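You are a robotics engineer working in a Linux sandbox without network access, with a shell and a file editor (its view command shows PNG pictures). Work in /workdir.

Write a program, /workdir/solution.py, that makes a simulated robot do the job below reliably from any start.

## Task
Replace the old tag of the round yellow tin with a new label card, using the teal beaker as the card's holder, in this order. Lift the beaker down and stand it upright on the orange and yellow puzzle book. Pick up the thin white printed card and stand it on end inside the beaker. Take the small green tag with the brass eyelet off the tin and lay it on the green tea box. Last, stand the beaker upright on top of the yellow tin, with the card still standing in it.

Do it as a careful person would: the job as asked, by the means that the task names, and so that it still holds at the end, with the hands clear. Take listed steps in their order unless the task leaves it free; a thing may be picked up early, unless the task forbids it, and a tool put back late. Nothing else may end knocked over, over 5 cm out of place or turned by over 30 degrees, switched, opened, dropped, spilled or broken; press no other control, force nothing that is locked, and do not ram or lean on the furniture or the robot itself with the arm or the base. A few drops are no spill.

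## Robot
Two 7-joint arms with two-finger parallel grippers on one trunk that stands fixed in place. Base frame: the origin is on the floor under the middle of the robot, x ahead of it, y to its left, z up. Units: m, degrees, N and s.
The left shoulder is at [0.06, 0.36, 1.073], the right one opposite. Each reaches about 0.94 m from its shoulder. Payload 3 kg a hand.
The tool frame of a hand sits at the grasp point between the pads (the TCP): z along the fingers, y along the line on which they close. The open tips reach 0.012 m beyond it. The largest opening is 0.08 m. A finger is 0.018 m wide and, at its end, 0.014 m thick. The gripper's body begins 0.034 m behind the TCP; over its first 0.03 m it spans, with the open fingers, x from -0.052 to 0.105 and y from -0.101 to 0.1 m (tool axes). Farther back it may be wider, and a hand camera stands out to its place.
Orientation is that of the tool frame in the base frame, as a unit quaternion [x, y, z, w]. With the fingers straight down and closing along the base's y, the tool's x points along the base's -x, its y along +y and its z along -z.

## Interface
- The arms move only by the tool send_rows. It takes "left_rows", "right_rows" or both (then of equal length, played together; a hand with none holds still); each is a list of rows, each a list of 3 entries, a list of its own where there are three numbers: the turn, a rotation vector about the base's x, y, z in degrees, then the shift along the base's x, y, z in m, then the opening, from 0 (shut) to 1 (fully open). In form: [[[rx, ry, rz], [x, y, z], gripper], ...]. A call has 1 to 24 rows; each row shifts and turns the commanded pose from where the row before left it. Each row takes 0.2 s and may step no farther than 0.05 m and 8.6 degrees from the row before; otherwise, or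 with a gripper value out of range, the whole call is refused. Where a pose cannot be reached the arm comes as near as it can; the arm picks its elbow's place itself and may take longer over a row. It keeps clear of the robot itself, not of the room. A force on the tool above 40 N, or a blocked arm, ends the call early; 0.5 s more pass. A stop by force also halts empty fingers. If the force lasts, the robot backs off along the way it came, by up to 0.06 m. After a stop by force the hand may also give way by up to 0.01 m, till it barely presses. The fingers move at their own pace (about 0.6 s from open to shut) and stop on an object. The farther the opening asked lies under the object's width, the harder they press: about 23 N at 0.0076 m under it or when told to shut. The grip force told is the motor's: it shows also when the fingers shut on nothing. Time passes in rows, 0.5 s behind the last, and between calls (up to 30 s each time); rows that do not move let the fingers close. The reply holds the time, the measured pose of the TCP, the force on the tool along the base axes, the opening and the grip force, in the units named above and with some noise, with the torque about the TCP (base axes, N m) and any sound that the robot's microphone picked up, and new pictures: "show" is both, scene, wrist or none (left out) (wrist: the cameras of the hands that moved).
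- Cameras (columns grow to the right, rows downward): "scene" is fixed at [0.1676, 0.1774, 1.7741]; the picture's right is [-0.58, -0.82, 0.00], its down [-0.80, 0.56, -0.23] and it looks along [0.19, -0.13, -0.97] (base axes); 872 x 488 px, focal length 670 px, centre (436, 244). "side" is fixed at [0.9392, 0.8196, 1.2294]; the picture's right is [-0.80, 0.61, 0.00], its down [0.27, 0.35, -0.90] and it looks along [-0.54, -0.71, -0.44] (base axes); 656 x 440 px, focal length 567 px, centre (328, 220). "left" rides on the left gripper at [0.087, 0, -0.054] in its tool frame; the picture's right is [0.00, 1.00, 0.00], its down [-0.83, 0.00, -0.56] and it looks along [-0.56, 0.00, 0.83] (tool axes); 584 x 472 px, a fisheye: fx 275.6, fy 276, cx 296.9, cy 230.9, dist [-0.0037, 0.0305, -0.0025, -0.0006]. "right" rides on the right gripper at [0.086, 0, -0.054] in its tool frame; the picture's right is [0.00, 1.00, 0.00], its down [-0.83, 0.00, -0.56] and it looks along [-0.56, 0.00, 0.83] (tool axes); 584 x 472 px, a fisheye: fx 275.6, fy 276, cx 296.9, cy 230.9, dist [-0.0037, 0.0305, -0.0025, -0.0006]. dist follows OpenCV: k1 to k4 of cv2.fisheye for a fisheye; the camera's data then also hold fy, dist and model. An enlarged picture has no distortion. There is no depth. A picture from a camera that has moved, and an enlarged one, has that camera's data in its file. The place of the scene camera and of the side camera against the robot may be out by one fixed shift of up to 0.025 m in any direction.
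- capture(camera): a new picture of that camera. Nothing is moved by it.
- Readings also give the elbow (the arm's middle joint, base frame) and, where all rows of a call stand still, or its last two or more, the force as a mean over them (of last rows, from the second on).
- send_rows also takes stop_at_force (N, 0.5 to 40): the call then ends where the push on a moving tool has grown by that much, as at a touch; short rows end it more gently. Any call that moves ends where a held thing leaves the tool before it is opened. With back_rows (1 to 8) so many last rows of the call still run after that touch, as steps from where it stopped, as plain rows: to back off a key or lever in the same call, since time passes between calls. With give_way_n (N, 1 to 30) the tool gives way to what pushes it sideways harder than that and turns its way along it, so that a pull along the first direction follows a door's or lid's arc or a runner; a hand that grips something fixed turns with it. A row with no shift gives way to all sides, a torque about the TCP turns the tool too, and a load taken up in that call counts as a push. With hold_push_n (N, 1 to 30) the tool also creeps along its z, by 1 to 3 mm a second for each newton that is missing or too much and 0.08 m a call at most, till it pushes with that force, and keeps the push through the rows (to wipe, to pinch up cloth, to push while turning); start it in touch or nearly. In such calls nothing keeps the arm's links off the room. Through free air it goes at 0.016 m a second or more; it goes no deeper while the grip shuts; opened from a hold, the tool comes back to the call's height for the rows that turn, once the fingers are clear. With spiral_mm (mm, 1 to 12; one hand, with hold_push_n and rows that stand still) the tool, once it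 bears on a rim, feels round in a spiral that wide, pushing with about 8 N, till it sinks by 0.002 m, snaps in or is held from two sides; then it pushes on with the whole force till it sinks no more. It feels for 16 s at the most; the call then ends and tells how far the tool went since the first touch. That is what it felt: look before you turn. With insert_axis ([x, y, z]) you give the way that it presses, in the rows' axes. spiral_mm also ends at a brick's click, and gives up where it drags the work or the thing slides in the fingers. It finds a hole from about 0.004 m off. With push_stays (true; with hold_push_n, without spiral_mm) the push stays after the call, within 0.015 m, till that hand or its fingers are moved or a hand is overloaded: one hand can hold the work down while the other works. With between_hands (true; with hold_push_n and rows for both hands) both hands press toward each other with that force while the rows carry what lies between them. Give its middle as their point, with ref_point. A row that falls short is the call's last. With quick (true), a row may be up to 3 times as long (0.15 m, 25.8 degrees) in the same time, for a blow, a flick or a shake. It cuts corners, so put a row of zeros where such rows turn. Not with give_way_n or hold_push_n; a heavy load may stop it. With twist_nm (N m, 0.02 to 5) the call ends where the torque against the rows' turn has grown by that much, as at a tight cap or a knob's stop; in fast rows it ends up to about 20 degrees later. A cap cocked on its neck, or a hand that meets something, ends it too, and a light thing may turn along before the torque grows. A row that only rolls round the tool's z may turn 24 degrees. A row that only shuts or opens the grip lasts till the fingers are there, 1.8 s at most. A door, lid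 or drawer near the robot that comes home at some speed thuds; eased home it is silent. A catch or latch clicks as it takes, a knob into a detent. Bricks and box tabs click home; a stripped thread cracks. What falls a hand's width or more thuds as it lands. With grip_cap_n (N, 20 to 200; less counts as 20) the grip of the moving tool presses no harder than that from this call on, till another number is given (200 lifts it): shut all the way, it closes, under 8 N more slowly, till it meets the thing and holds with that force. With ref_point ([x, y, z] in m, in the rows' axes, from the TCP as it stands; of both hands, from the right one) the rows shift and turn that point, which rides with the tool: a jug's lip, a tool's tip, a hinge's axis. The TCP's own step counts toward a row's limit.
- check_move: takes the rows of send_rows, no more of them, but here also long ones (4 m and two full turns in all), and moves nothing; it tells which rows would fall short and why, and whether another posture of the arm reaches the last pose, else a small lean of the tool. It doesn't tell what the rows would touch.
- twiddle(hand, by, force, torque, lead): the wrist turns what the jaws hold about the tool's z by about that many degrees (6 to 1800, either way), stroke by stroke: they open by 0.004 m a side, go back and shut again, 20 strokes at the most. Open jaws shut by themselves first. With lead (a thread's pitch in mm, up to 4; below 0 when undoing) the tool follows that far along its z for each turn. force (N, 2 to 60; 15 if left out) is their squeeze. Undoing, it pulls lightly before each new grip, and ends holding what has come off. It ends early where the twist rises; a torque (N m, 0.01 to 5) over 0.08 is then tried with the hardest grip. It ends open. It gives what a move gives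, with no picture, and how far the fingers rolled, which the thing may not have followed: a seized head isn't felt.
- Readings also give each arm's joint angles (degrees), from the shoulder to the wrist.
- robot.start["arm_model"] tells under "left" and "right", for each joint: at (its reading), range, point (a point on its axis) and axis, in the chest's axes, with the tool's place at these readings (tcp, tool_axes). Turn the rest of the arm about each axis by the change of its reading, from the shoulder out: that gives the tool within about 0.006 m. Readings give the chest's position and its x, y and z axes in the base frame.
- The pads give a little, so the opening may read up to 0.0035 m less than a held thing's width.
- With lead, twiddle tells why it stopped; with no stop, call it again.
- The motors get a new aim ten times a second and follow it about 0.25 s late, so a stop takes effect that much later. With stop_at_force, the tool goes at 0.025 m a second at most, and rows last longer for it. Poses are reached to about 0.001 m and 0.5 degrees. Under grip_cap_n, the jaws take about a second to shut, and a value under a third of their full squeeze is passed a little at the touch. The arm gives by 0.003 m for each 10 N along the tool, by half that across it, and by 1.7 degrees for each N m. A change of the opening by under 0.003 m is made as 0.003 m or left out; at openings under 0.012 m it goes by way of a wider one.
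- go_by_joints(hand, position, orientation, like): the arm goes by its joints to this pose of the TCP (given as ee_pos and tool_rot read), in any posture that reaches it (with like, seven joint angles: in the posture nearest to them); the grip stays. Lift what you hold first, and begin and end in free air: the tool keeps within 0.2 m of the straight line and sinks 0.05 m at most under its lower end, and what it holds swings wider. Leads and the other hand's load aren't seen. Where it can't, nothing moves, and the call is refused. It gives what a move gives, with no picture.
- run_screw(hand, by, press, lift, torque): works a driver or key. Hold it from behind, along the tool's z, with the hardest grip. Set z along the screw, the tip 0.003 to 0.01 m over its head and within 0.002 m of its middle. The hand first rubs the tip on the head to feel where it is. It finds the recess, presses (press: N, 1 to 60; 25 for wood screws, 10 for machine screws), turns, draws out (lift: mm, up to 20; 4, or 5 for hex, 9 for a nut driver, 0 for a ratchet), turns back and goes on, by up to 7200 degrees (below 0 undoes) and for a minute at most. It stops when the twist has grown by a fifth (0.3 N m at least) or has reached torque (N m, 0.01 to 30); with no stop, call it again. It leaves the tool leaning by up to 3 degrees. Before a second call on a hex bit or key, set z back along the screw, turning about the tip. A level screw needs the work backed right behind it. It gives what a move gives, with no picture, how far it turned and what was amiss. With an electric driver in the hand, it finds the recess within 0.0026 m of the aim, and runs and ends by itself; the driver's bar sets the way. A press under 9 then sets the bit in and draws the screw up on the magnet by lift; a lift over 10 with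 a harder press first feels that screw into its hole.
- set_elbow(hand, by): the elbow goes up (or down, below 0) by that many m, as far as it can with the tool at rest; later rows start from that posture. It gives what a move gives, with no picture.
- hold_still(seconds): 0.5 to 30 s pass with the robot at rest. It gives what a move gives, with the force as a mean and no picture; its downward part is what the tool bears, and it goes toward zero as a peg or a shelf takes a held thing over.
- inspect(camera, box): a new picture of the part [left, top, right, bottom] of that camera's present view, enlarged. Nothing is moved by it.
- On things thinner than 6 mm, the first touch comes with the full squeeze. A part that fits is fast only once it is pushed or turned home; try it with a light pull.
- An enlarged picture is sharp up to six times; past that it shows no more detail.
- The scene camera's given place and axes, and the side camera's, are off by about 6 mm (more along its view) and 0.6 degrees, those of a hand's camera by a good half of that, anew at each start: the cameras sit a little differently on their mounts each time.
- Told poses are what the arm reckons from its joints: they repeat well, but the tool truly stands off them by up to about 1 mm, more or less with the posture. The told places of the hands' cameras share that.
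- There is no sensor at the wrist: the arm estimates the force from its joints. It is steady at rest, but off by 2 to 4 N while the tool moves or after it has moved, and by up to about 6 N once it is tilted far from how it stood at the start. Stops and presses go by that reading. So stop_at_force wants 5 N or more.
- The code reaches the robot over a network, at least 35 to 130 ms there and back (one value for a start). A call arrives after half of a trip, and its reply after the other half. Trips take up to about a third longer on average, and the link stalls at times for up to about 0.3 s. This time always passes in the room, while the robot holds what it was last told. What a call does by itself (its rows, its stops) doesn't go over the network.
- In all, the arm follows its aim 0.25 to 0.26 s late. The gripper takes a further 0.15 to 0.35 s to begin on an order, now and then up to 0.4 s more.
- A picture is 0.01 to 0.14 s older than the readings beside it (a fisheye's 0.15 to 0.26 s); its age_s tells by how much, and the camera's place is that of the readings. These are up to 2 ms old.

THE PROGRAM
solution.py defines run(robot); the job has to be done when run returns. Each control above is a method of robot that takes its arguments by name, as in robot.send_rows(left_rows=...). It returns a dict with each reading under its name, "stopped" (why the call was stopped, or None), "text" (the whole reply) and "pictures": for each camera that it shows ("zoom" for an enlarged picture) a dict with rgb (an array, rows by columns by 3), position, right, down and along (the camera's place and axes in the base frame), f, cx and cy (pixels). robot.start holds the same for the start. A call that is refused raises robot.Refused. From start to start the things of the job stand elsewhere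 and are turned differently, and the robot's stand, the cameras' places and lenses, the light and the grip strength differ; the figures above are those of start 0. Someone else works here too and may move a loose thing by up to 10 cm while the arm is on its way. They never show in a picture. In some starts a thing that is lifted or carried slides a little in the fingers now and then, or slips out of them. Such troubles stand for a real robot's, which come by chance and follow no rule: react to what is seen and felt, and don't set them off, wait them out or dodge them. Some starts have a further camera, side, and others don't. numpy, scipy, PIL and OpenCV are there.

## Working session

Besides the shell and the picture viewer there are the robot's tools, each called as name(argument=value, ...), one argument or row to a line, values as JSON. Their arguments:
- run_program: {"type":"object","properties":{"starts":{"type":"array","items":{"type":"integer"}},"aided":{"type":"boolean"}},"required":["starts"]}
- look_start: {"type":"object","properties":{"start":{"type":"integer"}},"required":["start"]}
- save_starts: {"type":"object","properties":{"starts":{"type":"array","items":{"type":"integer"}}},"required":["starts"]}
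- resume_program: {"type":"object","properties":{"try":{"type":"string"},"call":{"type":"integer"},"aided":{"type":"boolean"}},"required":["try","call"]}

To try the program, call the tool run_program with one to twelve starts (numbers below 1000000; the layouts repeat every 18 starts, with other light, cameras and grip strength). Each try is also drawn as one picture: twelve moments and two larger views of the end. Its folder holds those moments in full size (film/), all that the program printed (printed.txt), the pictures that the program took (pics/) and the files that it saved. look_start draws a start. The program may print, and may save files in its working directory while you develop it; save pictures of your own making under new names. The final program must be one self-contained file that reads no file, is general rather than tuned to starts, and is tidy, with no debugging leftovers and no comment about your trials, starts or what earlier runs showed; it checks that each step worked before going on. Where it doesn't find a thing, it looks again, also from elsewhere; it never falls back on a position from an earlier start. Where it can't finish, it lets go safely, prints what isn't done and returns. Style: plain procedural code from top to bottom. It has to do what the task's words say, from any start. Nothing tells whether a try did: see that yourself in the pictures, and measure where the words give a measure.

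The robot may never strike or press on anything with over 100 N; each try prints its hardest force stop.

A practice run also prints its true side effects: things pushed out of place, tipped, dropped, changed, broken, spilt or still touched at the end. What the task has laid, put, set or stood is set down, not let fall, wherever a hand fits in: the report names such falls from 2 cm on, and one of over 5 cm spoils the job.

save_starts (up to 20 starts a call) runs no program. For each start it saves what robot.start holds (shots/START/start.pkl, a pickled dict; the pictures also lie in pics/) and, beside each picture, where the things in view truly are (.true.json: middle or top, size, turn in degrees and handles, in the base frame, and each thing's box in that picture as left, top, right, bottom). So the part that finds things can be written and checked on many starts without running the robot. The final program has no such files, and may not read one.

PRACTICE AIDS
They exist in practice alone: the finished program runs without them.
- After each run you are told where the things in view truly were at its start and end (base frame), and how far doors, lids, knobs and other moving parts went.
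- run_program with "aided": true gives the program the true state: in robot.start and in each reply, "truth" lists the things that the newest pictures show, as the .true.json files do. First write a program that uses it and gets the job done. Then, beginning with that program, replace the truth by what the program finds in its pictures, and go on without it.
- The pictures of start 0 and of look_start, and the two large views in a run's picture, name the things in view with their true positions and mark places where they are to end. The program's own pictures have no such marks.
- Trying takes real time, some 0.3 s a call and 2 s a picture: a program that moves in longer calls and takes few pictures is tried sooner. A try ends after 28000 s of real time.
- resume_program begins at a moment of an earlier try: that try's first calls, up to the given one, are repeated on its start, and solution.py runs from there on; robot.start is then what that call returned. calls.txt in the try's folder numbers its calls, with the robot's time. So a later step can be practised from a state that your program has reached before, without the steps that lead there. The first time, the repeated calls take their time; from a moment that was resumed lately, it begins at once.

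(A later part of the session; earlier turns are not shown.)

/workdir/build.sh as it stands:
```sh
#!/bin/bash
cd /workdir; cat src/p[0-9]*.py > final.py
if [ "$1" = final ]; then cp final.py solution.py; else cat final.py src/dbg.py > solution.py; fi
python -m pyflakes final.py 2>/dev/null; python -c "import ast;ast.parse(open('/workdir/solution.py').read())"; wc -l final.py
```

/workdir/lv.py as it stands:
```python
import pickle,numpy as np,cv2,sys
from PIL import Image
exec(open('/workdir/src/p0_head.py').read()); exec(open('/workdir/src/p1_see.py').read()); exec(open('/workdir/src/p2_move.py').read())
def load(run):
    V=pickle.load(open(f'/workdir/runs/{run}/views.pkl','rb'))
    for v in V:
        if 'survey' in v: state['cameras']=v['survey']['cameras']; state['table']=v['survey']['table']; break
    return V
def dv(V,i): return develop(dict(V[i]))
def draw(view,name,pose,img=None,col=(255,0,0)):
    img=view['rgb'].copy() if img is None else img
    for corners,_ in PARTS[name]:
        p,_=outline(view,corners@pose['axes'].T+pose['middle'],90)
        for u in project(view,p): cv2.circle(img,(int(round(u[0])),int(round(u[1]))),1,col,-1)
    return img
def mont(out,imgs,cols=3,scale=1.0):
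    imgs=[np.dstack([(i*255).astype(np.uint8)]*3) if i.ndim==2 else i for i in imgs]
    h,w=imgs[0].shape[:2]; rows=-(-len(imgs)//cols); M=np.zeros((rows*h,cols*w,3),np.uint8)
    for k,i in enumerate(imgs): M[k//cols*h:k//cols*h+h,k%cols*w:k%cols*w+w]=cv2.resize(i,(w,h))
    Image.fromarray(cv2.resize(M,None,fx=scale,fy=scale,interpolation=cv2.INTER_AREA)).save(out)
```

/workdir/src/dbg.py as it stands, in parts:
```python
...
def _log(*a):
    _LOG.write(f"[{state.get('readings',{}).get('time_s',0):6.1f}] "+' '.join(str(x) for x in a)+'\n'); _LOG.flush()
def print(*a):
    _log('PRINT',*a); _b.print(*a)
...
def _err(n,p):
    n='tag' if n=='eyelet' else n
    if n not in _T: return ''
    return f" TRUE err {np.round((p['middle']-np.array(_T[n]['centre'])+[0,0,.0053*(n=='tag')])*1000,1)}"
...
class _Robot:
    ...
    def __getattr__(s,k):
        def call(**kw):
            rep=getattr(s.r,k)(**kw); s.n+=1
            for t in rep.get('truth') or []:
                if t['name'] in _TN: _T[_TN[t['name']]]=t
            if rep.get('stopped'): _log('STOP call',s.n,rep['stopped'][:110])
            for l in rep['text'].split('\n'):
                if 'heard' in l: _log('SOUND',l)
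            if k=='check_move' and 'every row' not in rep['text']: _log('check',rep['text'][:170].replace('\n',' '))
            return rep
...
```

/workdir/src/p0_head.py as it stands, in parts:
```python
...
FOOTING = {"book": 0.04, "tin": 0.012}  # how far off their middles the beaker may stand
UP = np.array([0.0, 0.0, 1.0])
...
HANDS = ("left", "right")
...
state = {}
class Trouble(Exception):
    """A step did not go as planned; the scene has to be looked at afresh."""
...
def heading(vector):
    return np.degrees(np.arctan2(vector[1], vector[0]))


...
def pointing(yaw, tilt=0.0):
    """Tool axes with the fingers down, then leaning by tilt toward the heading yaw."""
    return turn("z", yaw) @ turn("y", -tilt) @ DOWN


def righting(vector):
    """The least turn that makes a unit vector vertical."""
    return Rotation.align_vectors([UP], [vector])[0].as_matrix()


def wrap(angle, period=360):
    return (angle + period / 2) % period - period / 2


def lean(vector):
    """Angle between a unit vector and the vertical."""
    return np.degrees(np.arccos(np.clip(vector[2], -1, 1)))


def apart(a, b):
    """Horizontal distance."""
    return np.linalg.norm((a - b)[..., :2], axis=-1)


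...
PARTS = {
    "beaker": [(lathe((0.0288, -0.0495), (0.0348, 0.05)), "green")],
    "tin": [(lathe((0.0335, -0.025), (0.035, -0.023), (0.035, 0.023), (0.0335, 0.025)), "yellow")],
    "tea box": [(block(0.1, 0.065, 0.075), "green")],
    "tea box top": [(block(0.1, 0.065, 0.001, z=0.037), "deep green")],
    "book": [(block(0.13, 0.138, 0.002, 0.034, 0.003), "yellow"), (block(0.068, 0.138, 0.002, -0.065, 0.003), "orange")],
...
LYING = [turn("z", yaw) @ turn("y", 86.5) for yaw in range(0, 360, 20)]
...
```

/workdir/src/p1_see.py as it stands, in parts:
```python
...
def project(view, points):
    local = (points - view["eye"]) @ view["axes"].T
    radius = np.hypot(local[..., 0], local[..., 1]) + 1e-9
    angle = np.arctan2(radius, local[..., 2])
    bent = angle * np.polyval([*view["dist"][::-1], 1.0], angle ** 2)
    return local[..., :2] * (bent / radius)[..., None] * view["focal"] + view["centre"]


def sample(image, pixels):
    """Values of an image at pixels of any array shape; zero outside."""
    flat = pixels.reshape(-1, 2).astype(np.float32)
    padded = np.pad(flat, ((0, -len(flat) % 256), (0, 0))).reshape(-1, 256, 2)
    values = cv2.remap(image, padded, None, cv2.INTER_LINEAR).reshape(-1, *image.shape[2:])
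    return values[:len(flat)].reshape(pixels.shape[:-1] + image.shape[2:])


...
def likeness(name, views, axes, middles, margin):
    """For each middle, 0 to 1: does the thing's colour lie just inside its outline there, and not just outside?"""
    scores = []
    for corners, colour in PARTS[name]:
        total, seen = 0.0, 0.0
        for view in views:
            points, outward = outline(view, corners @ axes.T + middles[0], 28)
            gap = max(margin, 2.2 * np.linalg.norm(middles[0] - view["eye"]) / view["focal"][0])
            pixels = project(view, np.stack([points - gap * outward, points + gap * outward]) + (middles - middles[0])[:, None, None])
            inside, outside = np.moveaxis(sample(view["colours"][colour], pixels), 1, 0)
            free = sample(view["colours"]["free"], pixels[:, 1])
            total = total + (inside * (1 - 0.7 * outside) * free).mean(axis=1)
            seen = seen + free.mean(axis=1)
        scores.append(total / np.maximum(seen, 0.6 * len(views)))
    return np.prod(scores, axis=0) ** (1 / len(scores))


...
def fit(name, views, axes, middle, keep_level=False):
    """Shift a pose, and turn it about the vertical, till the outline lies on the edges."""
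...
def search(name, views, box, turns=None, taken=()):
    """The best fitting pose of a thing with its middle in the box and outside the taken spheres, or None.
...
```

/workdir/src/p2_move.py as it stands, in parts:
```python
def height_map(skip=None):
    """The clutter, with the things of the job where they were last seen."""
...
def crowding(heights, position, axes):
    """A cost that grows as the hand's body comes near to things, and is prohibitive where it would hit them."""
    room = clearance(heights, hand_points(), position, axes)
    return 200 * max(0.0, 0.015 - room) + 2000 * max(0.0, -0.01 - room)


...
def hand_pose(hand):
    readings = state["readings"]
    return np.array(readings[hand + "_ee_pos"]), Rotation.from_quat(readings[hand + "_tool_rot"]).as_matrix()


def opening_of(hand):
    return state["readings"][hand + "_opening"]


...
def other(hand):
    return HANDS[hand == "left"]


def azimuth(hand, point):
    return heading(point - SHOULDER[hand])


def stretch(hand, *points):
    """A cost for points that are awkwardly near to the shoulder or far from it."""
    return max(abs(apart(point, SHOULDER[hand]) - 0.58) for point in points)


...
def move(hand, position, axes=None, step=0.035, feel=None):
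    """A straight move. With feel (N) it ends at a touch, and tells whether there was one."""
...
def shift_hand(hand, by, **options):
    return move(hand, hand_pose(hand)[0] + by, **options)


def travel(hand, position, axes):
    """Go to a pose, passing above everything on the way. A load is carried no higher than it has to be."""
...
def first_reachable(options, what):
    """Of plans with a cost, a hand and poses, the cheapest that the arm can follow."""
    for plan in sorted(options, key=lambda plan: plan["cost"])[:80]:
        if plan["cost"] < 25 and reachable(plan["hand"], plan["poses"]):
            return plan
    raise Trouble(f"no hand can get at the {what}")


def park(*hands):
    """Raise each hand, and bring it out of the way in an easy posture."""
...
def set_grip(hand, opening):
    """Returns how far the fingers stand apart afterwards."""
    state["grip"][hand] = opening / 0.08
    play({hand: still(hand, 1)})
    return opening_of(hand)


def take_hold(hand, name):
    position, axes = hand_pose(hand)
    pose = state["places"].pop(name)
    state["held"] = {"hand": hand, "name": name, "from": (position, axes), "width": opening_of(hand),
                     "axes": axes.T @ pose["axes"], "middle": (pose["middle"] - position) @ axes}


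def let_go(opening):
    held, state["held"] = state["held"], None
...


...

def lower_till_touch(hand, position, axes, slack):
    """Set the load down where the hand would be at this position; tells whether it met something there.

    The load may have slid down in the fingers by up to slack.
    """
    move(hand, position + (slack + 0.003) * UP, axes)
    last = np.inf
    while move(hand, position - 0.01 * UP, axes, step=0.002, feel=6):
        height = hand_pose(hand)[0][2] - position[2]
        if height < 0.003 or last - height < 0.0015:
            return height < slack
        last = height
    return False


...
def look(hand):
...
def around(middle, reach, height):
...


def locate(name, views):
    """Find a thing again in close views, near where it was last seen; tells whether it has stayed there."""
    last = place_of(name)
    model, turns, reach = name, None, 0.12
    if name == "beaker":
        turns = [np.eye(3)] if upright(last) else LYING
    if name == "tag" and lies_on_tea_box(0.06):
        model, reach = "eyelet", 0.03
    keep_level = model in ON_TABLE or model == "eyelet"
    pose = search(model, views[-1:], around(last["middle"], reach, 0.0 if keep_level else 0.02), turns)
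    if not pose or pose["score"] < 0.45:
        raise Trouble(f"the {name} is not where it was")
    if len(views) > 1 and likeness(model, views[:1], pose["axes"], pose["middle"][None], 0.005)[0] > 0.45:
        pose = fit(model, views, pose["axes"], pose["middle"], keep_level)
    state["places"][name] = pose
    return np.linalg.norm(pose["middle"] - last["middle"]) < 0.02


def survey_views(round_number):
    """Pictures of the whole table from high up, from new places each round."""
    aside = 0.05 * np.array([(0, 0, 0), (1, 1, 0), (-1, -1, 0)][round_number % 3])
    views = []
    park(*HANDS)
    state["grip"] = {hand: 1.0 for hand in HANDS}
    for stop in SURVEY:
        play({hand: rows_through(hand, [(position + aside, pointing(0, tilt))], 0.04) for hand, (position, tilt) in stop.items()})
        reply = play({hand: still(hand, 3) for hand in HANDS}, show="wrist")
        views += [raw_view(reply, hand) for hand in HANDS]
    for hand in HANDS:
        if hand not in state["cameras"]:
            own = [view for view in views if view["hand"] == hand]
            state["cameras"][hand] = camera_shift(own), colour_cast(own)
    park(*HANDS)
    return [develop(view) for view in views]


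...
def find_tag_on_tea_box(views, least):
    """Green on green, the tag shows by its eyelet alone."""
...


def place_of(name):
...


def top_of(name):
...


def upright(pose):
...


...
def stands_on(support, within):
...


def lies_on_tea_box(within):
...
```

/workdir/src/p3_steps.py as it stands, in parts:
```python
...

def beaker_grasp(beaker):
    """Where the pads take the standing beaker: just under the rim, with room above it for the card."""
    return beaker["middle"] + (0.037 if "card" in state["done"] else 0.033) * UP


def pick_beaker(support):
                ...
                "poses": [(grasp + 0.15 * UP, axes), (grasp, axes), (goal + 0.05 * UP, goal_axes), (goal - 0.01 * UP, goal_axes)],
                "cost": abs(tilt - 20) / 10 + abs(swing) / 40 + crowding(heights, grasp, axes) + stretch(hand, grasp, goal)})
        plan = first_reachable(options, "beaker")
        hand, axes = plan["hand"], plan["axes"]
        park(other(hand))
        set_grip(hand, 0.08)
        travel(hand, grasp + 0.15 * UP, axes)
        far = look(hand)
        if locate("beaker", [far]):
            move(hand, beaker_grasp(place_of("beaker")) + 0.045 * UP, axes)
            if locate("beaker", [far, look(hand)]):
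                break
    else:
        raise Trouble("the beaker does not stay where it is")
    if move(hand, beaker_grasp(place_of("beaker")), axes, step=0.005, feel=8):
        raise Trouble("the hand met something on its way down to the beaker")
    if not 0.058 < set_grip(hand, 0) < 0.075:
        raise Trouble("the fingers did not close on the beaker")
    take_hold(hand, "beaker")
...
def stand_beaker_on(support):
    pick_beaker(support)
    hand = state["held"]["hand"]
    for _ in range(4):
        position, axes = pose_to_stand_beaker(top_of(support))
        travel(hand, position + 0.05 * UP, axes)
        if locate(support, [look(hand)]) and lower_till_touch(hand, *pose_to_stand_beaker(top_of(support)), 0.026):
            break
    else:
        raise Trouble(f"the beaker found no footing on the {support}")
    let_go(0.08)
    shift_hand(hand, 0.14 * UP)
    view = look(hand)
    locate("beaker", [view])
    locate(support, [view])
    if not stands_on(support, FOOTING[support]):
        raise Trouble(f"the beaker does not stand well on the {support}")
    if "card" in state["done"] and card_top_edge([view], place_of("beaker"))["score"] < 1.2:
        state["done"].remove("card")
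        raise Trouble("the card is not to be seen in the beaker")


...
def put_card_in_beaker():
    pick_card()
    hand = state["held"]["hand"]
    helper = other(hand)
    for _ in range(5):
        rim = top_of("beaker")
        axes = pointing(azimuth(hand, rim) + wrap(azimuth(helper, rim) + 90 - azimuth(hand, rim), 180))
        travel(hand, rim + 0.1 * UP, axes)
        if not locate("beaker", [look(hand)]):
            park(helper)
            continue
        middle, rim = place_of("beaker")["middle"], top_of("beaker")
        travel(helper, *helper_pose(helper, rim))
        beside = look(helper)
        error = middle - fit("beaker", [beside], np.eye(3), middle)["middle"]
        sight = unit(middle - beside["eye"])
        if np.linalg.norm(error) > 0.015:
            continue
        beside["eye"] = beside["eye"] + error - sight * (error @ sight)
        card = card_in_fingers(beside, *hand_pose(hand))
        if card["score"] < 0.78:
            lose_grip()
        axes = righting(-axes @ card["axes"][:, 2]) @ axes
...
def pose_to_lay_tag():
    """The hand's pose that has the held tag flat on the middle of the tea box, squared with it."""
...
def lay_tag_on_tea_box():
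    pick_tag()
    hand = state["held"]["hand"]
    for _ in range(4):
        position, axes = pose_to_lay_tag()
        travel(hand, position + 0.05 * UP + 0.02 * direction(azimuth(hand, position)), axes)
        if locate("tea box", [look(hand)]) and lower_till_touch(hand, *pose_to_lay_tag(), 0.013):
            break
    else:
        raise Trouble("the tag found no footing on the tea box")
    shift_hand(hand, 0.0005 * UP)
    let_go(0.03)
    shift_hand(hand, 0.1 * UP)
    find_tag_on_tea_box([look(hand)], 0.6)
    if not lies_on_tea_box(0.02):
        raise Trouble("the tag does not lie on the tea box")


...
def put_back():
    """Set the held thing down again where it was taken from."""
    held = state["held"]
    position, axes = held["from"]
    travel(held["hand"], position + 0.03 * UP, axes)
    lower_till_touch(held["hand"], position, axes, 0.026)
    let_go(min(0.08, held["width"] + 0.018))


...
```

View /workdir/v/a.png

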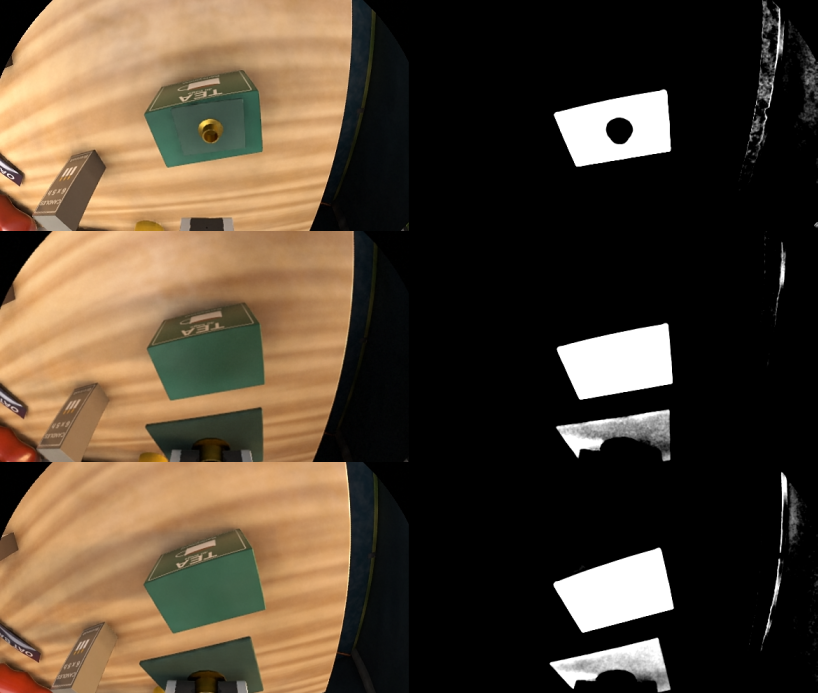

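```bash
cd /workdir && python - <<'EOF'
def sub(p,*pairs):
    s=open(p).read()
    for a,b in pairs:
        assert s.count(a)==1,(a,s.count(a)); s=s.replace(a,b)
    open(p,'w').write(s)
open('/workdir/ed.py','w').write('''def sub(p,*pairs):
    p='/workdir/src/'+p; s=open(p).read()
    for a,b in pairs:
        assert s.count(a)==1,(a,s.count(a)); s=s.replace(a,b)
    open(p,'w').write(s)
''')
sub('src/p1_see.py',('''    total, seen = 0.0, 0.0
    for view in views:
        pixels = project(view, grid)
        free = sample(view["colours"]["free"], pixels)
        total, seen = total + free * sample(view["colours"][PARTS[name][0][1]], pixels), seen + free
''','''    corners, colour = PARTS[name][0]
    total, seen = 0.0, 0.0
    for view in views:
        pixels = project(view, grid + corners[:, 2].mean() * UP)
        free = sample(view["colours"]["free"], pixels)
        total, seen = total + free * sample(view["colours"][colour], pixels), seen + free
'''))
s=open('src/p2_move.py').read()
a=s.index('def locate(name, views):'); b=s.index('def survey_views')
s=s[:a]+'''def locate(name, views, level=None):
    """Find a thing again in close views, near where it was last seen; tells whether it has stayed there.

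    Where the level of its middle is known, only its place on that level is looked for.
    """
    last = place_of(name)
    if name == "tag" and lies_on_tea_box(0.06):
        locate("tea box", views)
        find_tag_on_tea_box(views, 0.6)
    else:
        model = "tea box top" if name == "tea box" else name
        turns = ([np.eye(3)] if upright(last) else LYING) if name == "beaker" else None
        box = around(last["middle"], 0.12, 0.02) if level is None else around(np.r_[last["middle"][:2], level], 0.12, 0.0)
        pose = search(model, views[-1:], box, turns)
        if not pose or pose["score"] < 0.45:
            raise Trouble(f"the {name} is not where it was")
        if len(views) > 1 and likeness(model, views[:1], pose["axes"], pose["middle"][None], 0.005)[0] > 0.45:
            pose = fit(model, views, pose["axes"], pose["middle"], level is not None)
        state["places"][name] = pose
    return apart(place_of(name)["middle"], last["middle"]) < 0.02


def locate_beaker(views):
    """As locate; a beaker on the book or the tin mirrors their colour, so its level is taken from them."""
    levels = [top_of(support)[2] + 0.0495 for support in FOOTING if stands_on(support, 0.06)]
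    return locate("beaker", views, levels[0] if levels else None)


'''+s[b:]
open('src/p2_move.py','w').write(s)
sub('src/p2_move.py',('''def lower_till_touch(hand, position, axes, slack):''','''def lower_till_touch(hand, position, axes, slack, step):'''),
('axes, step=0.002, feel=6):\n        height','axes, step=step, feel=6):\n        height'))
s=open('src/p3_steps.py').read()
s=s.replace('locate("beaker", [far])','locate_beaker([far])').replace('locate("beaker", [far, look(hand)])','locate_beaker([far, look(hand)])').replace('locate("beaker", [look(hand)])','locate_beaker([look(hand)])')
open('src/p3_steps.py','w').write(s)
sub('src/p3_steps.py',('''    locate("beaker", [view])
    locate(support, [view])
''','''    locate(support, [view], place_of(support)["middle"][2])
    locate_beaker([view])
'''),('''    locate("beaker", [view])
    if card_top''','''    locate_beaker([view])
    if card_top'''),
('top_of(support)), 0.026):','top_of(support)), 0.026, 0.002):'),('*pose_to_lay_tag(), 0.013)','*pose_to_lay_tag(), 0.011, 0.0008)'),
('position, axes, 0.026)\n    let_go(min','position, axes, 0.026, 0.001)\n    let_go(min'),
('fit("beaker", [beside], np.eye(3), middle)["middle"]','fit("beaker", [beside], np.eye(3), middle, keep_level=True)["middle"]'))
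sub('src/dbg.py',("n='tag' if n=='eyelet' else n","n={'eyelet':'tag','tea box top':'tea box'}.get(n,n)"))
EOF
grep -n -A14 "helper = other" src/p3_steps.py | head -40; ./build.sh
python - <<'EOF'
exec(open('/workdir/lv.py').read())
ims=[]
for s in (0,8,4,17):
    V=load(f'009_start{s}'); o=[]
    for i in (10,13,14,15):
        v=dv(V,i); t=V[i]['truth']; c=np.array(t['beaker']['centre'])
        for h in (0.02,0):
            p=search('beaker',[v],around(c+[.01,.02,0.001],.12,h),[np.eye(3)]); o.append(f"{np.round((p['middle']-c)*1000,1)} {p['score']:.2f}")
        if i in(13,14): ims.append(draw(v,'beaker',p)[:400,60:520])
    print(s,' | '.join(o))
mont('v/a.png',ims,4,0.85)
EOF
```

```text
149:    helper = other(hand)
150-    for _ in range(5):
151-        rim = top_of("beaker")
152-        axes = pointing(azimuth(hand, rim) + wrap(azimuth(helper, rim) + 90 - azimuth(hand, rim), 180))
153-        travel(hand, rim + 0.1 * UP, axes)
154-        if not locate_beaker([look(hand)]):
155-            park(helper)
156-            continue
157-        middle, rim = place_of("beaker")["middle"], top_of("beaker")
158-        travel(helper, *helper_pose(helper, rim))
159-        beside = look(helper)
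160-        error = middle - fit("beaker", [beside], np.eye(3), middle, keep_level=True)["middle"]
161-        sight = unit(middle - beside["eye"])
162-        if np.linalg.norm(error) > 0.015:
163-            continue
1089 final.py
0 [-0.1 -0.2 -0.7] 0.79 | [-0.7  0.9  1. ] 0.76 | [ 4.1  1.7 -5.1] 0.63 | [-0.8 -0.5  1. ] 0.62 | [-1.7  2.7  0.1] 0.99 | [-2.1  3.3  1. ] 1.00 | [ 0.8  0.3 -1.9] 0.64 | [-0.9 -0.5  1. ] 0.60
8 [-1.3  0.2  1.3] 0.57 | [-1.   0.3  1. ] 0.57 | [ 0.   0.7 -0.1] 0.62 | [-0.8  0.2  1. ] 0.62 | [-1.4  5.4  1.5] 0.93 | [-1.2  4.9  1. ] 0.93 | [-0.5  0.6 -0.5] 0.68 | [-1.3  0.   1. ] 0.67
4 [-1.4 -1.   1.4] 0.67 | [-1.2 -1.4  1. ] 0.67 | [-1.1  0.9  0.6] 0.64 | [-1.4  0.7  1. ] 0.64 | [-2.9  1.   0.4] 0.98 | [-3.   1.1  1. ] 0.98 | [-1.4  0.4  0.9] 0.68 | [-1.5  0.3  1. ] 0.68
17 [0.2 0.5 1.3] 0.78 | [0.4 0.3 1. ] 0.80 | [ 3.5 -0.3 -3.4] 0.65 | [-0.1 -1.3  1. ] 0.59 | [-0.4  3.7  3.4] 0.95 | [ 1.3 -0.3  1. ] 0.95 | [ 4.9  0.4 -6.8] 0.68 | [ 0.1 -1.3  1. ] 0.63
```

View /workdir/v/a.png

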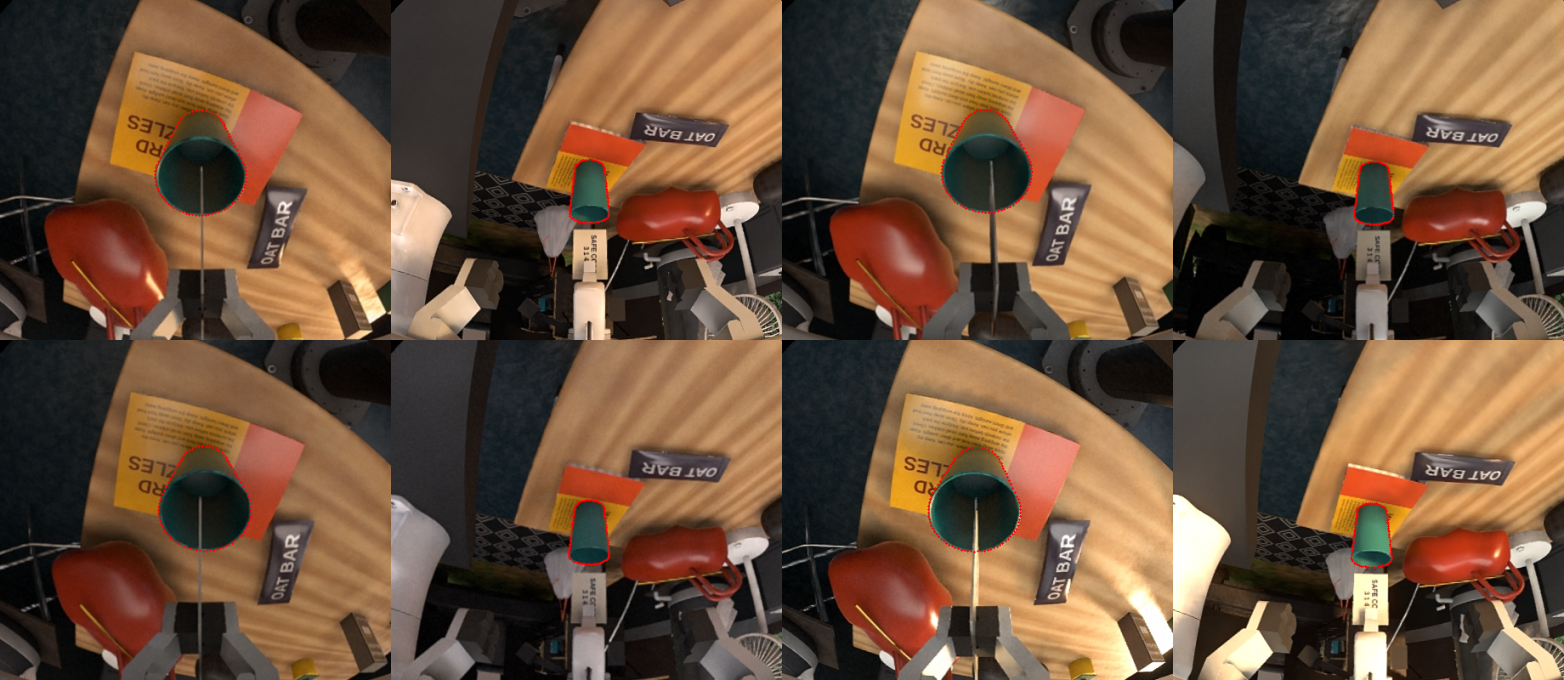

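```bash
cd /workdir && python - <<'EOF'
exec(open('ed.py').read())
s=open('src/p3_steps.py').read()
a=s.index('def beaker_grasp'); b=s.index('    let_go(0.08)\n')
s=s[:a]+'''def beaker_grasp(beaker, hand, swing, tilt):
    """The hand's pose with the pads just under the rim and room left for the card, and the way out from there."""
    axis = beaker["axes"][:, 2]
    if upright(beaker):
        axes = pointing(azimuth(hand, beaker["middle"]) + swing, tilt)
        return beaker["middle"] + (0.037 if "card" in state["done"] else 0.033) * UP, axes, UP
    axes = pointing(heading(axis) + swing, tilt)
    return beaker["middle"] + 0.037 * axis - 0.007 * axes[:, 2], axes, -axes[:, 2]


def pose_to_stand_beaker(held, spot, swing):
    """The hand's pose that has the held beaker upright with its foot on the spot."""
    axis = held["axes"][:, 2]
    axes = pointing(azimuth(held["hand"], spot) + swing, lean(axis * [1, 1, -1]) * -np.sign(axis[0]))
    axes = righting(axes @ axis) @ axes
    return spot + 0.05 * UP - axes @ held["middle"], axes


def plan_beaker_move(support):
    beaker, heights = place_of("beaker"), height_map("beaker")
    if upright(beaker):
        ways = product(product((0, 30, -30, 60, -60, 90, -90), (20, 30, 8)), [0])
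    else:
        ways = [*product([(0, -45), (0, -35)], (0, 45, -45, 80, -80)), *product([(180, 30), (180, 20)], (180, 135, -135, 100, -100))]
    options = []
    for (grip, swing), hand in product(ways, HANDS):
        grasp, axes, out = beaker_grasp(beaker, hand, *grip)
        goal, goal_axes = pose_to_stand_beaker(in_hand(hand, beaker, grasp, axes), top_of(support), swing)
        awkward = abs(grip[1] - 20) / 10 + abs(grip[0]) / 40 if upright(beaker) else abs(grip[1] + 45) / 100 + abs(wrap(swing, 180)) / 100
        options.append({
            "hand": hand, "grip": grip, "swing": swing,
            "poses": [(grasp + 0.15 * out, axes), (grasp, axes), (goal + 0.05 * UP, goal_axes), (goal - 0.01 * UP, goal_axes)],
            "cost": awkward + stretch(hand, grasp, goal) + crowding(heights, goal, goal_axes)
            + max(crowding(heights, grasp + back * out, axes) for back in (0, 0.03, 0.06))})
    return first_reachable(options, "beaker")


def pick_beaker(support):
    """Returns the plan for the move."""
    for _ in range(4):
        plan = plan_beaker_move(support)
        hand, views = plan["hand"], []
        park(other(hand))
        set_grip(hand, 0.08)
        for back, go in ((0.15, travel), (0.045, move)):
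            grasp, axes, out = beaker_grasp(place_of("beaker"), hand, *plan["grip"])
            go(hand, grasp + back * out, axes)
            views.append(look(hand))
            if not locate_beaker(views):
                break
        else:
            break
    else:
        raise Trouble("the beaker does not stay where it is")
    grasp, axes, out = beaker_grasp(place_of("beaker"), hand, *plan["grip"])
    move(hand, grasp + 0.045 * out, axes)
    if move(hand, grasp, axes, step=0.005, feel=8):
        raise Trouble("the hand met something on its way to the beaker")
    if not 0.058 < set_grip(hand, 0) < 0.075:
        raise Trouble("the fingers did not close on the beaker")
    take_hold(hand, "beaker")
    return plan


def stand_beaker_on(support):
    plan = pick_beaker(support)
    hand = plan["hand"]
    for _ in range(4):
        position, axes = pose_to_stand_beaker(state["held"], top_of(support), plan["swing"])
        travel(hand, position + 0.05 * UP, axes)
        if locate(support, [look(hand)]):
            position, axes = pose_to_stand_beaker(state["held"], top_of(support), plan["swing"])
            if lower_till_touch(hand, position, axes, 0.026, 0.002):
                break
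    else:
        raise Trouble(f"the beaker found no footing on the {support}")
'''+s[b:]
open('src/p3_steps.py','w').write(s)
sub('p3_steps.py',('''    shift_hand(hand, 0.14 * UP)
    view = look(hand)
    locate(support''','''    shift_hand(hand, 0.14 * UP)
    if lean(-axes[:, 2]) > 35:
        move(hand, top_of("beaker") + 0.125 * UP, pointing(azimuth(hand, position), 20))
    view = look(hand)
    locate(support'''))
sub('p2_move.py',('''def take_hold(hand, name):
    position, axes = hand_pose(hand)
    pose = state["places"].pop(name)
    state["held"] = {"hand": hand, "name": name, "from": (position, axes), "width": opening_of(hand),
                     "axes": axes.T @ pose["axes"], "middle": (pose["middle"] - position) @ axes}
''','''def in_hand(hand, pose, position, axes):
    """A thing's pose in tool axes, if the hand takes it at this position."""
    return {"hand": hand, "axes": axes.T @ pose["axes"], "middle": (pose["middle"] - position) @ axes}


def take_hold(hand, name):
    held = in_hand(hand, state["places"].pop(name), *hand_pose(hand))
    state["held"] = {**held, "name": name, "from": hand_pose(hand), "width": opening_of(hand)}
'''))
sub('dbg.py',("""f"plan {x['hand']} cost {x['cost']:.2f} \"""","""f"plan {x['hand']} cost {x['cost']:.2f} {x.get('grip','')} {x.get('swing','')} \""""),
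("""            if rep.get('stopped'): _log('STOP call',s.n,rep['stopped'][:110])""","""            if rep.get('stopped'): _log('STOP call',s.n,rep['stopped'][:110].replace('the force on the tool changed by as much as was asked; the commanded pose now','touch'))"""))
EOF
./build.sh; cat > sm.sh <<'EOF'
#!/bin/bash
# short summary of runs: sm.sh 010
for d in $(ls -d /workdir/runs/$1_start* | sort -V); do echo "== $(basename $d)"; grep -E "PRINT|40 N|left the tool|SOUND|Traceback|Error|FORCED" $d/log.txt | cut -c1-170; done
EOF
chmod +x sm.sh
```

```text
1115 final.py
```

run_program(
  starts=[3,5,7,11,14,23,35,43,47],
  aided=true,
)

```text
start 3: the program ran to its end; ended at 290 s after 124 calls; force stops 1, the hardest at 40 N; side effects: beaker tipped; picture: runs/010_start3/film.png
truly, at the start (base frame, m): picnic beaker middle [0.48, 0.345, 0.755], turned -90.0 degrees; puzzle book middle [0.373, -0.324, 0.634], turned -82.0 degrees; code card middle [0.53, 0.125, 0.76], turned -90.0 degrees; tarp tab with an open eyelet middle [0.745, 0.151, 0.687], turned -90.0 degrees; tea box middle [0.48, 0.345, 0.667], turned -90.0 degrees; mint tin middle [0.745, 0.151, 0.655], turned -90.0 degrees; candles box middle [0.53, 0.125, 0.695], turned -90.0 degrees; snack packet middle [0.456, -0.155, 0.64], turned -65.0 degrees; fan rotor middle [0.821, -0.319, 0.996], turned to 0.0 degrees (shut 0.0, open 360.0); speaker key middle [0.762, -0.065, 0.716], slid to -0.0 (shut 0.0, open 0.003); card box middle [0.294, 0.043, 0.662], turned -115.0 degrees; cordless fan middle [0.822, -0.313, 0.867], turned -98.0 degrees
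truly, at the end (base frame, m): picnic beaker middle [0.529, -0.199, 0.662], turned -83.0 degrees; puzzle book middle [0.373, -0.324, 0.634], turned -82.0 degrees; code card middle [0.536, -0.199, 0.66], turned 18.0 degrees; tarp tab with an open eyelet middle [0.481, 0.343, 0.712], turned -90.0 degrees; tea box middle [0.48, 0.345, 0.667], turned -90.0 degrees; mint tin middle [0.745, 0.151, 0.655], turned -90.0 degrees
truly, parts that move: fan rotor turns from 0 (shut) to 360 (open) degrees: 0 at the start, 0 to 0 on the way, 0 at the end; speaker key slides from 0 (shut) to 3 (open) mm: -0 at the start, -0 to -0 on the way, -0 at the end; fan speed key slides from 0 (shut) to 3 (open) mm: -0 at the start, -0 to -0 on the way, -0 at the end
Trouble: the beaker slipped out of the fingers
Trouble: no hand can get at the beaker
Trouble: no hand can get at the beaker
Trouble: no hand can get at the beaker
Not done: stand the beaker on the tin

start 5: the program ran to its end; ended at 230 s after 111 calls; force stops 0; side effects: none; picture: runs/010_start5/film.png
truly, at the start (base frame, m): picnic beaker middle [0.53, 0.395, 0.755], turned -90.0 degrees; puzzle book middle [0.423, -0.274, 0.634], turned -82.0 degrees; code card middle [0.58, 0.175, 0.76], turned -90.0 degrees; tarp tab with an open eyelet middle [0.795, 0.201, 0.687], turned -90.0 degrees; tea box middle [0.53, 0.395, 0.667], turned -90.0 degrees; mint tin middle [0.795, 0.201, 0.655], turned -90.0 degrees; card box middle [0.344, 0.093, 0.662], turned -115.0 degrees; snack packet middle [0.506, -0.105, 0.64], turned -65.0 degrees
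truly, at the end (base frame, m): picnic beaker middle [0.796, 0.201, 0.73], turned -107.0 degrees; puzzle book middle [0.423, -0.274, 0.634], turned -82.0 degrees; code card middle [0.796, 0.203, 0.735], turned 87.0 degrees; tarp tab with an open eyelet middle [0.531, 0.395, 0.712], turned -90.0 degrees; tea box middle [0.531, 0.395, 0.667], turned -90.0 degrees; mint tin middle [0.795, 0.201, 0.655], turned -90.0 degrees
truly, parts that move: fan rotor turns from 0 (shut) to 360 (open) degrees: 0 at the start, 0 to 0 on the way, 0 at the end; fan speed key slides from 0 (shut) to 3 (open) mm: -0 at the start, -0 to -0 on the way, -0 at the end; speaker key slides from 0 (shut) to 3 (open) mm: -0 at the start, -0 to -0 on the way, -0 at the end

start 7: the program ran to its end; ended at 244 s after 113 calls; force stops 0; side effects: none; picture: runs/010_start7/film.png
truly, at the start (base frame, m): picnic beaker middle [0.48, 0.295, 0.755], turned -90.0 degrees; puzzle book middle [0.373, -0.374, 0.634], turned -82.0 degrees; code card middle [0.53, 0.075, 0.76], turned -90.0 degrees; tarp tab with an open eyelet middle [0.745, 0.101, 0.687], turned -90.0 degrees; tea box middle [0.48, 0.295, 0.667], turned -90.0 degrees; mint tin middle [0.745, 0.101, 0.655], turned -90.0 degrees; fan rotor middle [0.821, -0.369, 0.996], turned to 0.0 degrees (shut 0.0, open 360.0); cordless fan middle [0.822, -0.364, 0.867], turned -98.0 degrees; speaker key middle [0.762, -0.116, 0.716], slid to -0.0 (shut 0.0, open 0.003); portable speaker middle [0.762, -0.116, 0.672], turned -98.0 degrees
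truly, at the end (base frame, m): picnic beaker middle [0.745, 0.103, 0.73], turned -98.0 degrees; puzzle book middle [0.373, -0.374, 0.634], turned -82.0 degrees; code card middle [0.746, 0.102, 0.746], turned 8.0 degrees; tarp tab with an open eyelet middle [0.481, 0.295, 0.712], turned -90.0 degrees; tea box middle [0.48, 0.295, 0.667], turned -90.0 degrees; mint tin middle [0.745, 0.101, 0.655], turned -90.0 degrees
truly, parts that move: fan rotor turns from 0 (shut) to 360 (open) degrees: 0 at the start, 0 to 0 on the way, 0 at the end; speaker key slides from 0 (shut) to 3 (open) mm: -0 at the start, -0 to -0 on the way, -0 at the end; fan speed key slides from 0 (shut) to 3 (open) mm: -0 at the start, -0 to -0 on the way, -0 at the end

start 11: the program ran to its end; ended at 336 s after 157 calls; force stops 0; side effects: none; picture: runs/010_start11/film.png
truly, at the start (base frame, m): picnic beaker middle [0.48, 0.345, 0.755], turned -90.0 degrees; puzzle book middle [0.373, -0.324, 0.634], turned -82.0 degrees; code card middle [0.53, 0.125, 0.76], turned -90.0 degrees; tarp tab with an open eyelet middle [0.745, 0.151, 0.687], turned -90.0 degrees; tea box middle [0.48, 0.345, 0.667], turned -90.0 degrees; mint tin middle [0.745, 0.151, 0.655], turned -90.0 degrees; candles box middle [0.53, 0.125, 0.695], turned -90.0 degrees
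truly, at the end (base frame, m): picnic beaker middle [0.746, 0.151, 0.73], turned -80.0 degrees; puzzle book middle [0.373, -0.324, 0.634], turned -82.0 degrees; code card middle [0.746, 0.15, 0.735], turned -136.0 degrees; tarp tab with an open eyelet middle [0.482, 0.343, 0.712], turned -91.0 degrees; tea box middle [0.48, 0.345, 0.667], turned -90.0 degrees; mint tin middle [0.745, 0.151, 0.655], turned -90.0 degrees
truly, parts that move: fan rotor turns from 0 (shut) to 360 (open) degrees: 0 at the start, 0 to 0 on the way, 0 at the end; fan speed key slides from 0 (shut) to 3 (open) mm: -0 at the start, -0 to -0 on the way, -0 at the end; speaker key slides from 0 (shut) to 3 (open) mm: -0 at the start, -0 to -0 on the way, -0 at the end
Trouble: the beaker slipped out of the fingers
Trouble: the beaker is not where it was

start 14: the program ran to its end; ended at 231 s after 112 calls; force stops 0; side effects: none; picture: runs/010_start14/film.png
truly, at the start (base frame, m): picnic beaker middle [0.48, 0.345, 0.755], turned -90.0 degrees; puzzle book middle [0.373, -0.324, 0.634], turned -82.0 degrees; code card middle [0.53, 0.125, 0.76], turned -90.0 degrees; tarp tab with an open eyelet middle [0.745, 0.151, 0.687], turned -90.0 degrees; tea box middle [0.48, 0.345, 0.667], turned -90.0 degrees; mint tin middle [0.745, 0.151, 0.655], turned -90.0 degrees; speaker key middle [0.762, -0.066, 0.716], slid to -0.0 (shut 0.0, open 0.003); candles box middle [0.53, 0.125, 0.695], turned -90.0 degrees; fan rotor middle [0.821, -0.319, 0.996], turned to 0.0 degrees (shut 0.0, open 360.0); cordless fan middle [0.822, -0.314, 0.867], turned -98.0 degrees; portable speaker middle [0.762, -0.066, 0.672], turned -98.0 degrees; snack packet middle [0.456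, -0.155, 0.64], turned -65.0 degrees
truly, at the end (base frame, m): picnic beaker middle [0.746, 0.151, 0.73], turned -105.0 degrees; puzzle book middle [0.373, -0.324, 0.634], turned -82.0 degrees; code card middle [0.747, 0.151, 0.735], turned -49.0 degrees; tarp tab with an open eyelet middle [0.481, 0.344, 0.712], turned -90.0 degrees; tea box middle [0.48, 0.345, 0.667], turned -90.0 degrees; mint tin middle [0.745, 0.15, 0.655], turned -90.0 degrees
truly, parts that move: speaker key slides from 0 (shut) to 3 (open) mm: -0 at the start, -0 to -0 on the way, -0 at the end; fan rotor turns from 0 (shut) to 360 (open) degrees: 0 at the start, 0 to 0 on the way, 0 at the end; fan speed key slides from 0 (shut) to 3 (open) mm: -0 at the start, -0 to -0 on the way, -0 at the end

start 23: the program ran to its end; ended at 228 s after 111 calls; force stops 0; side effects: none; picture: runs/010_start23/film.png
truly, at the start (base frame, m): picnic beaker middle [0.53, 0.395, 0.755], turned -90.0 degrees; puzzle book middle [0.423, -0.274, 0.634], turned -82.0 degrees; code card middle [0.58, 0.175, 0.76], turned -90.0 degrees; tarp tab with an open eyelet middle [0.795, 0.201, 0.687], turned -90.0 degrees; tea box middle [0.53, 0.395, 0.667], turned -90.0 degrees; mint tin middle [0.795, 0.201, 0.655], turned -90.0 degrees; candles box middle [0.58, 0.175, 0.695], turned -90.0 degrees; speaker key middle [0.812, -0.015, 0.716], slid to -0.0 (shut 0.0, open 0.003); snack packet middle [0.506, -0.105, 0.64], turned -65.0 degrees; fan rotor middle [0.871, -0.269, 0.996], turned to 0.0 degrees (shut 0.0, open 360.0); cordless fan middle [0.872, -0.263, 0.867], turned -98.0 degrees; card box middle [0.344, 0.093, 0.662], turned -115.0 degrees; portable speaker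 middle [0.812, -0.015, 0.672], turned -98.0 degrees
truly, at the end (base frame, m): picnic beaker middle [0.796, 0.2, 0.73], turned -107.0 degrees; puzzle book middle [0.423, -0.274, 0.634], turned -82.0 degrees; code card middle [0.796, 0.2, 0.735], turned -59.0 degrees; tarp tab with an open eyelet middle [0.531, 0.395, 0.712], turned -90.0 degrees; tea box middle [0.53, 0.395, 0.667], turned -90.0 degrees; mint tin middle [0.795, 0.201, 0.655], turned -90.0 degrees
truly, parts that move: speaker key slides from 0 (shut) to 3 (open) mm: -0 at the start, -0 to -0 on the way, -0 at the end; fan rotor turns from 0 (shut) to 360 (open) degrees: 0 at the start, 0 to 0 on the way, 0 at the end; fan speed key slides from 0 (shut) to 3 (open) mm: -0 at the start, -0 to -0 on the way, -0 at the end

start 35: the program ran to its end; ended at 233 s after 114 calls; force stops 0; side effects: none; picture: runs/010_start35/film.png
truly, at the start (base frame, m): picnic beaker middle [0.48, 0.345, 0.755], turned -90.0 degrees; puzzle book middle [0.373, -0.324, 0.634], turned -82.0 degrees; code card middle [0.53, 0.125, 0.76], turned -90.0 degrees; tarp tab with an open eyelet middle [0.745, 0.151, 0.687], turned -90.0 degrees; tea box middle [0.48, 0.345, 0.667], turned -90.0 degrees; mint tin middle [0.745, 0.151, 0.655], turned -90.0 degrees; candles box middle [0.53, 0.125, 0.695], turned -90.0 degrees; snack packet middle [0.456, -0.155, 0.64], turned -65.0 degrees; speaker key middle [0.762, -0.066, 0.716], slid to -0.0 (shut 0.0, open 0.003); card box middle [0.294, 0.043, 0.662], turned -115.0 degrees; fan rotor middle [0.821, -0.319, 0.996], turned to 0.0 degrees (shut 0.0, open 360.0); cordless fan middle [0.822, -0.314, 0.867], turned -98.0 degrees
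truly, at the end (base frame, m): picnic beaker middle [0.747, 0.151, 0.73], turned -105.0 degrees; puzzle book middle [0.373, -0.324, 0.634], turned -82.0 degrees; code card middle [0.747, 0.151, 0.735], turned -20.0 degrees; tarp tab with an open eyelet middle [0.482, 0.345, 0.712], turned -90.0 degrees; tea box middle [0.481, 0.345, 0.667], turned -90.0 degrees; mint tin middle [0.745, 0.151, 0.655], turned -90.0 degrees
truly, parts that move: speaker key slides from 0 (shut) to 3 (open) mm: -0 at the start, -0 to -0 on the way, -0 at the end; fan rotor turns from 0 (shut) to 360 (open) degrees: 0 at the start, 0 to 0 on the way, 0 at the end; fan speed key slides from 0 (shut) to 3 (open) mm: -0 at the start, -0 to -0 on the way, -0 at the end

start 43: the program ran to its end; ended at 245 s after 113 calls; force stops 0; side effects: none; picture: runs/010_start43/film.png
truly, at the start (base frame, m): picnic beaker middle [0.48, 0.295, 0.755], turned -90.0 degrees; puzzle book middle [0.373, -0.374, 0.634], turned -82.0 degrees; code card middle [0.53, 0.075, 0.76], turned -90.0 degrees; tarp tab with an open eyelet middle [0.745, 0.101, 0.687], turned -90.0 degrees; tea box middle [0.48, 0.295, 0.667], turned -90.0 degrees; mint tin middle [0.745, 0.101, 0.655], turned -90.0 degrees; candles box middle [0.53, 0.075, 0.695], turned -90.0 degrees; card box middle [0.294, -0.007, 0.662], turned -115.0 degrees; snack packet middle [0.456, -0.205, 0.64], turned -65.0 degrees; speaker key middle [0.762, -0.115, 0.716], slid to -0.0 (shut 0.0, open 0.003)
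truly, at the end (base frame, m): picnic beaker middle [0.746, 0.099, 0.73], turned -100.0 degrees; puzzle book middle [0.373, -0.374, 0.634], turned -82.0 degrees; code card middle [0.746, 0.098, 0.747], turned -101.0 degrees; tarp tab with an open eyelet middle [0.482, 0.294, 0.712], turned -88.0 degrees; tea box middle [0.48, 0.295, 0.667], turned -90.0 degrees; mint tin middle [0.745, 0.101, 0.655], turned -90.0 degrees
truly, parts that move: speaker key slides from 0 (shut) to 3 (open) mm: -0 at the start, -0 to -0 on the way, -0 at the end; fan rotor turns from 0 (shut) to 360 (open) degrees: 0 at the start, 0 to 0 on the way, 0 at the end; fan speed key slides from 0 (shut) to 3 (open) mm: -0 at the start, -0 to -0 on the way, -0 at the end

start 47: the program ran to its end; ended at 229 s after 112 calls; force stops 0; side effects: none; picture: runs/010_start47/film.png
truly, at the start (base frame, m): picnic beaker middle [0.48, 0.345, 0.755], turned -90.0 degrees; puzzle book middle [0.373, -0.324, 0.634], turned -82.0 degrees; code card middle [0.53, 0.125, 0.76], turned -90.0 degrees; tarp tab with an open eyelet middle [0.745, 0.151, 0.687], turned -90.0 degrees; tea box middle [0.48, 0.345, 0.667], turned -90.0 degrees; mint tin middle [0.745, 0.151, 0.655], turned -90.0 degrees; fan rotor middle [0.821, -0.319, 0.996], turned to 0.0 degrees (shut 0.0, open 360.0); cordless fan middle [0.822, -0.313, 0.867], turned -98.0 degrees; speaker key middle [0.762, -0.065, 0.716], slid to -0.0 (shut 0.0, open 0.003); portable speaker middle [0.762, -0.065, 0.672], turned -98.0 degrees; candles box middle [0.53, 0.125, 0.695], turned -90.0 degrees; fan speed key middle [0.764, -0.26, 0.667], slid to -0.0 (shut 0.0, open 0.003); leather handbag middle [0.612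, -0.342, 0.717], turned -140.0 degrees
truly, at the end (base frame, m): picnic beaker middle [0.747, 0.151, 0.73], turned -105.0 degrees; puzzle book middle [0.373, -0.324, 0.634], turned -82.0 degrees; code card middle [0.747, 0.152, 0.735], turned 142.0 degrees; tarp tab with an open eyelet middle [0.481, 0.346, 0.712], turned -90.0 degrees; tea box middle [0.48, 0.345, 0.667], turned -90.0 degrees; mint tin middle [0.745, 0.151, 0.655], turned -90.0 degrees
truly, parts that move: fan rotor turns from 0 (shut) to 360 (open) degrees: 0 at the start, 0 to 0 on the way, 0 at the end; speaker key slides from 0 (shut) to 3 (open) mm: -0 at the start, -0 to -0 on the way, -0 at the end; fan speed key slides from 0 (shut) to 3 (open) mm: -0 at the start, -0 to -0 on the way, -0 at the end
```

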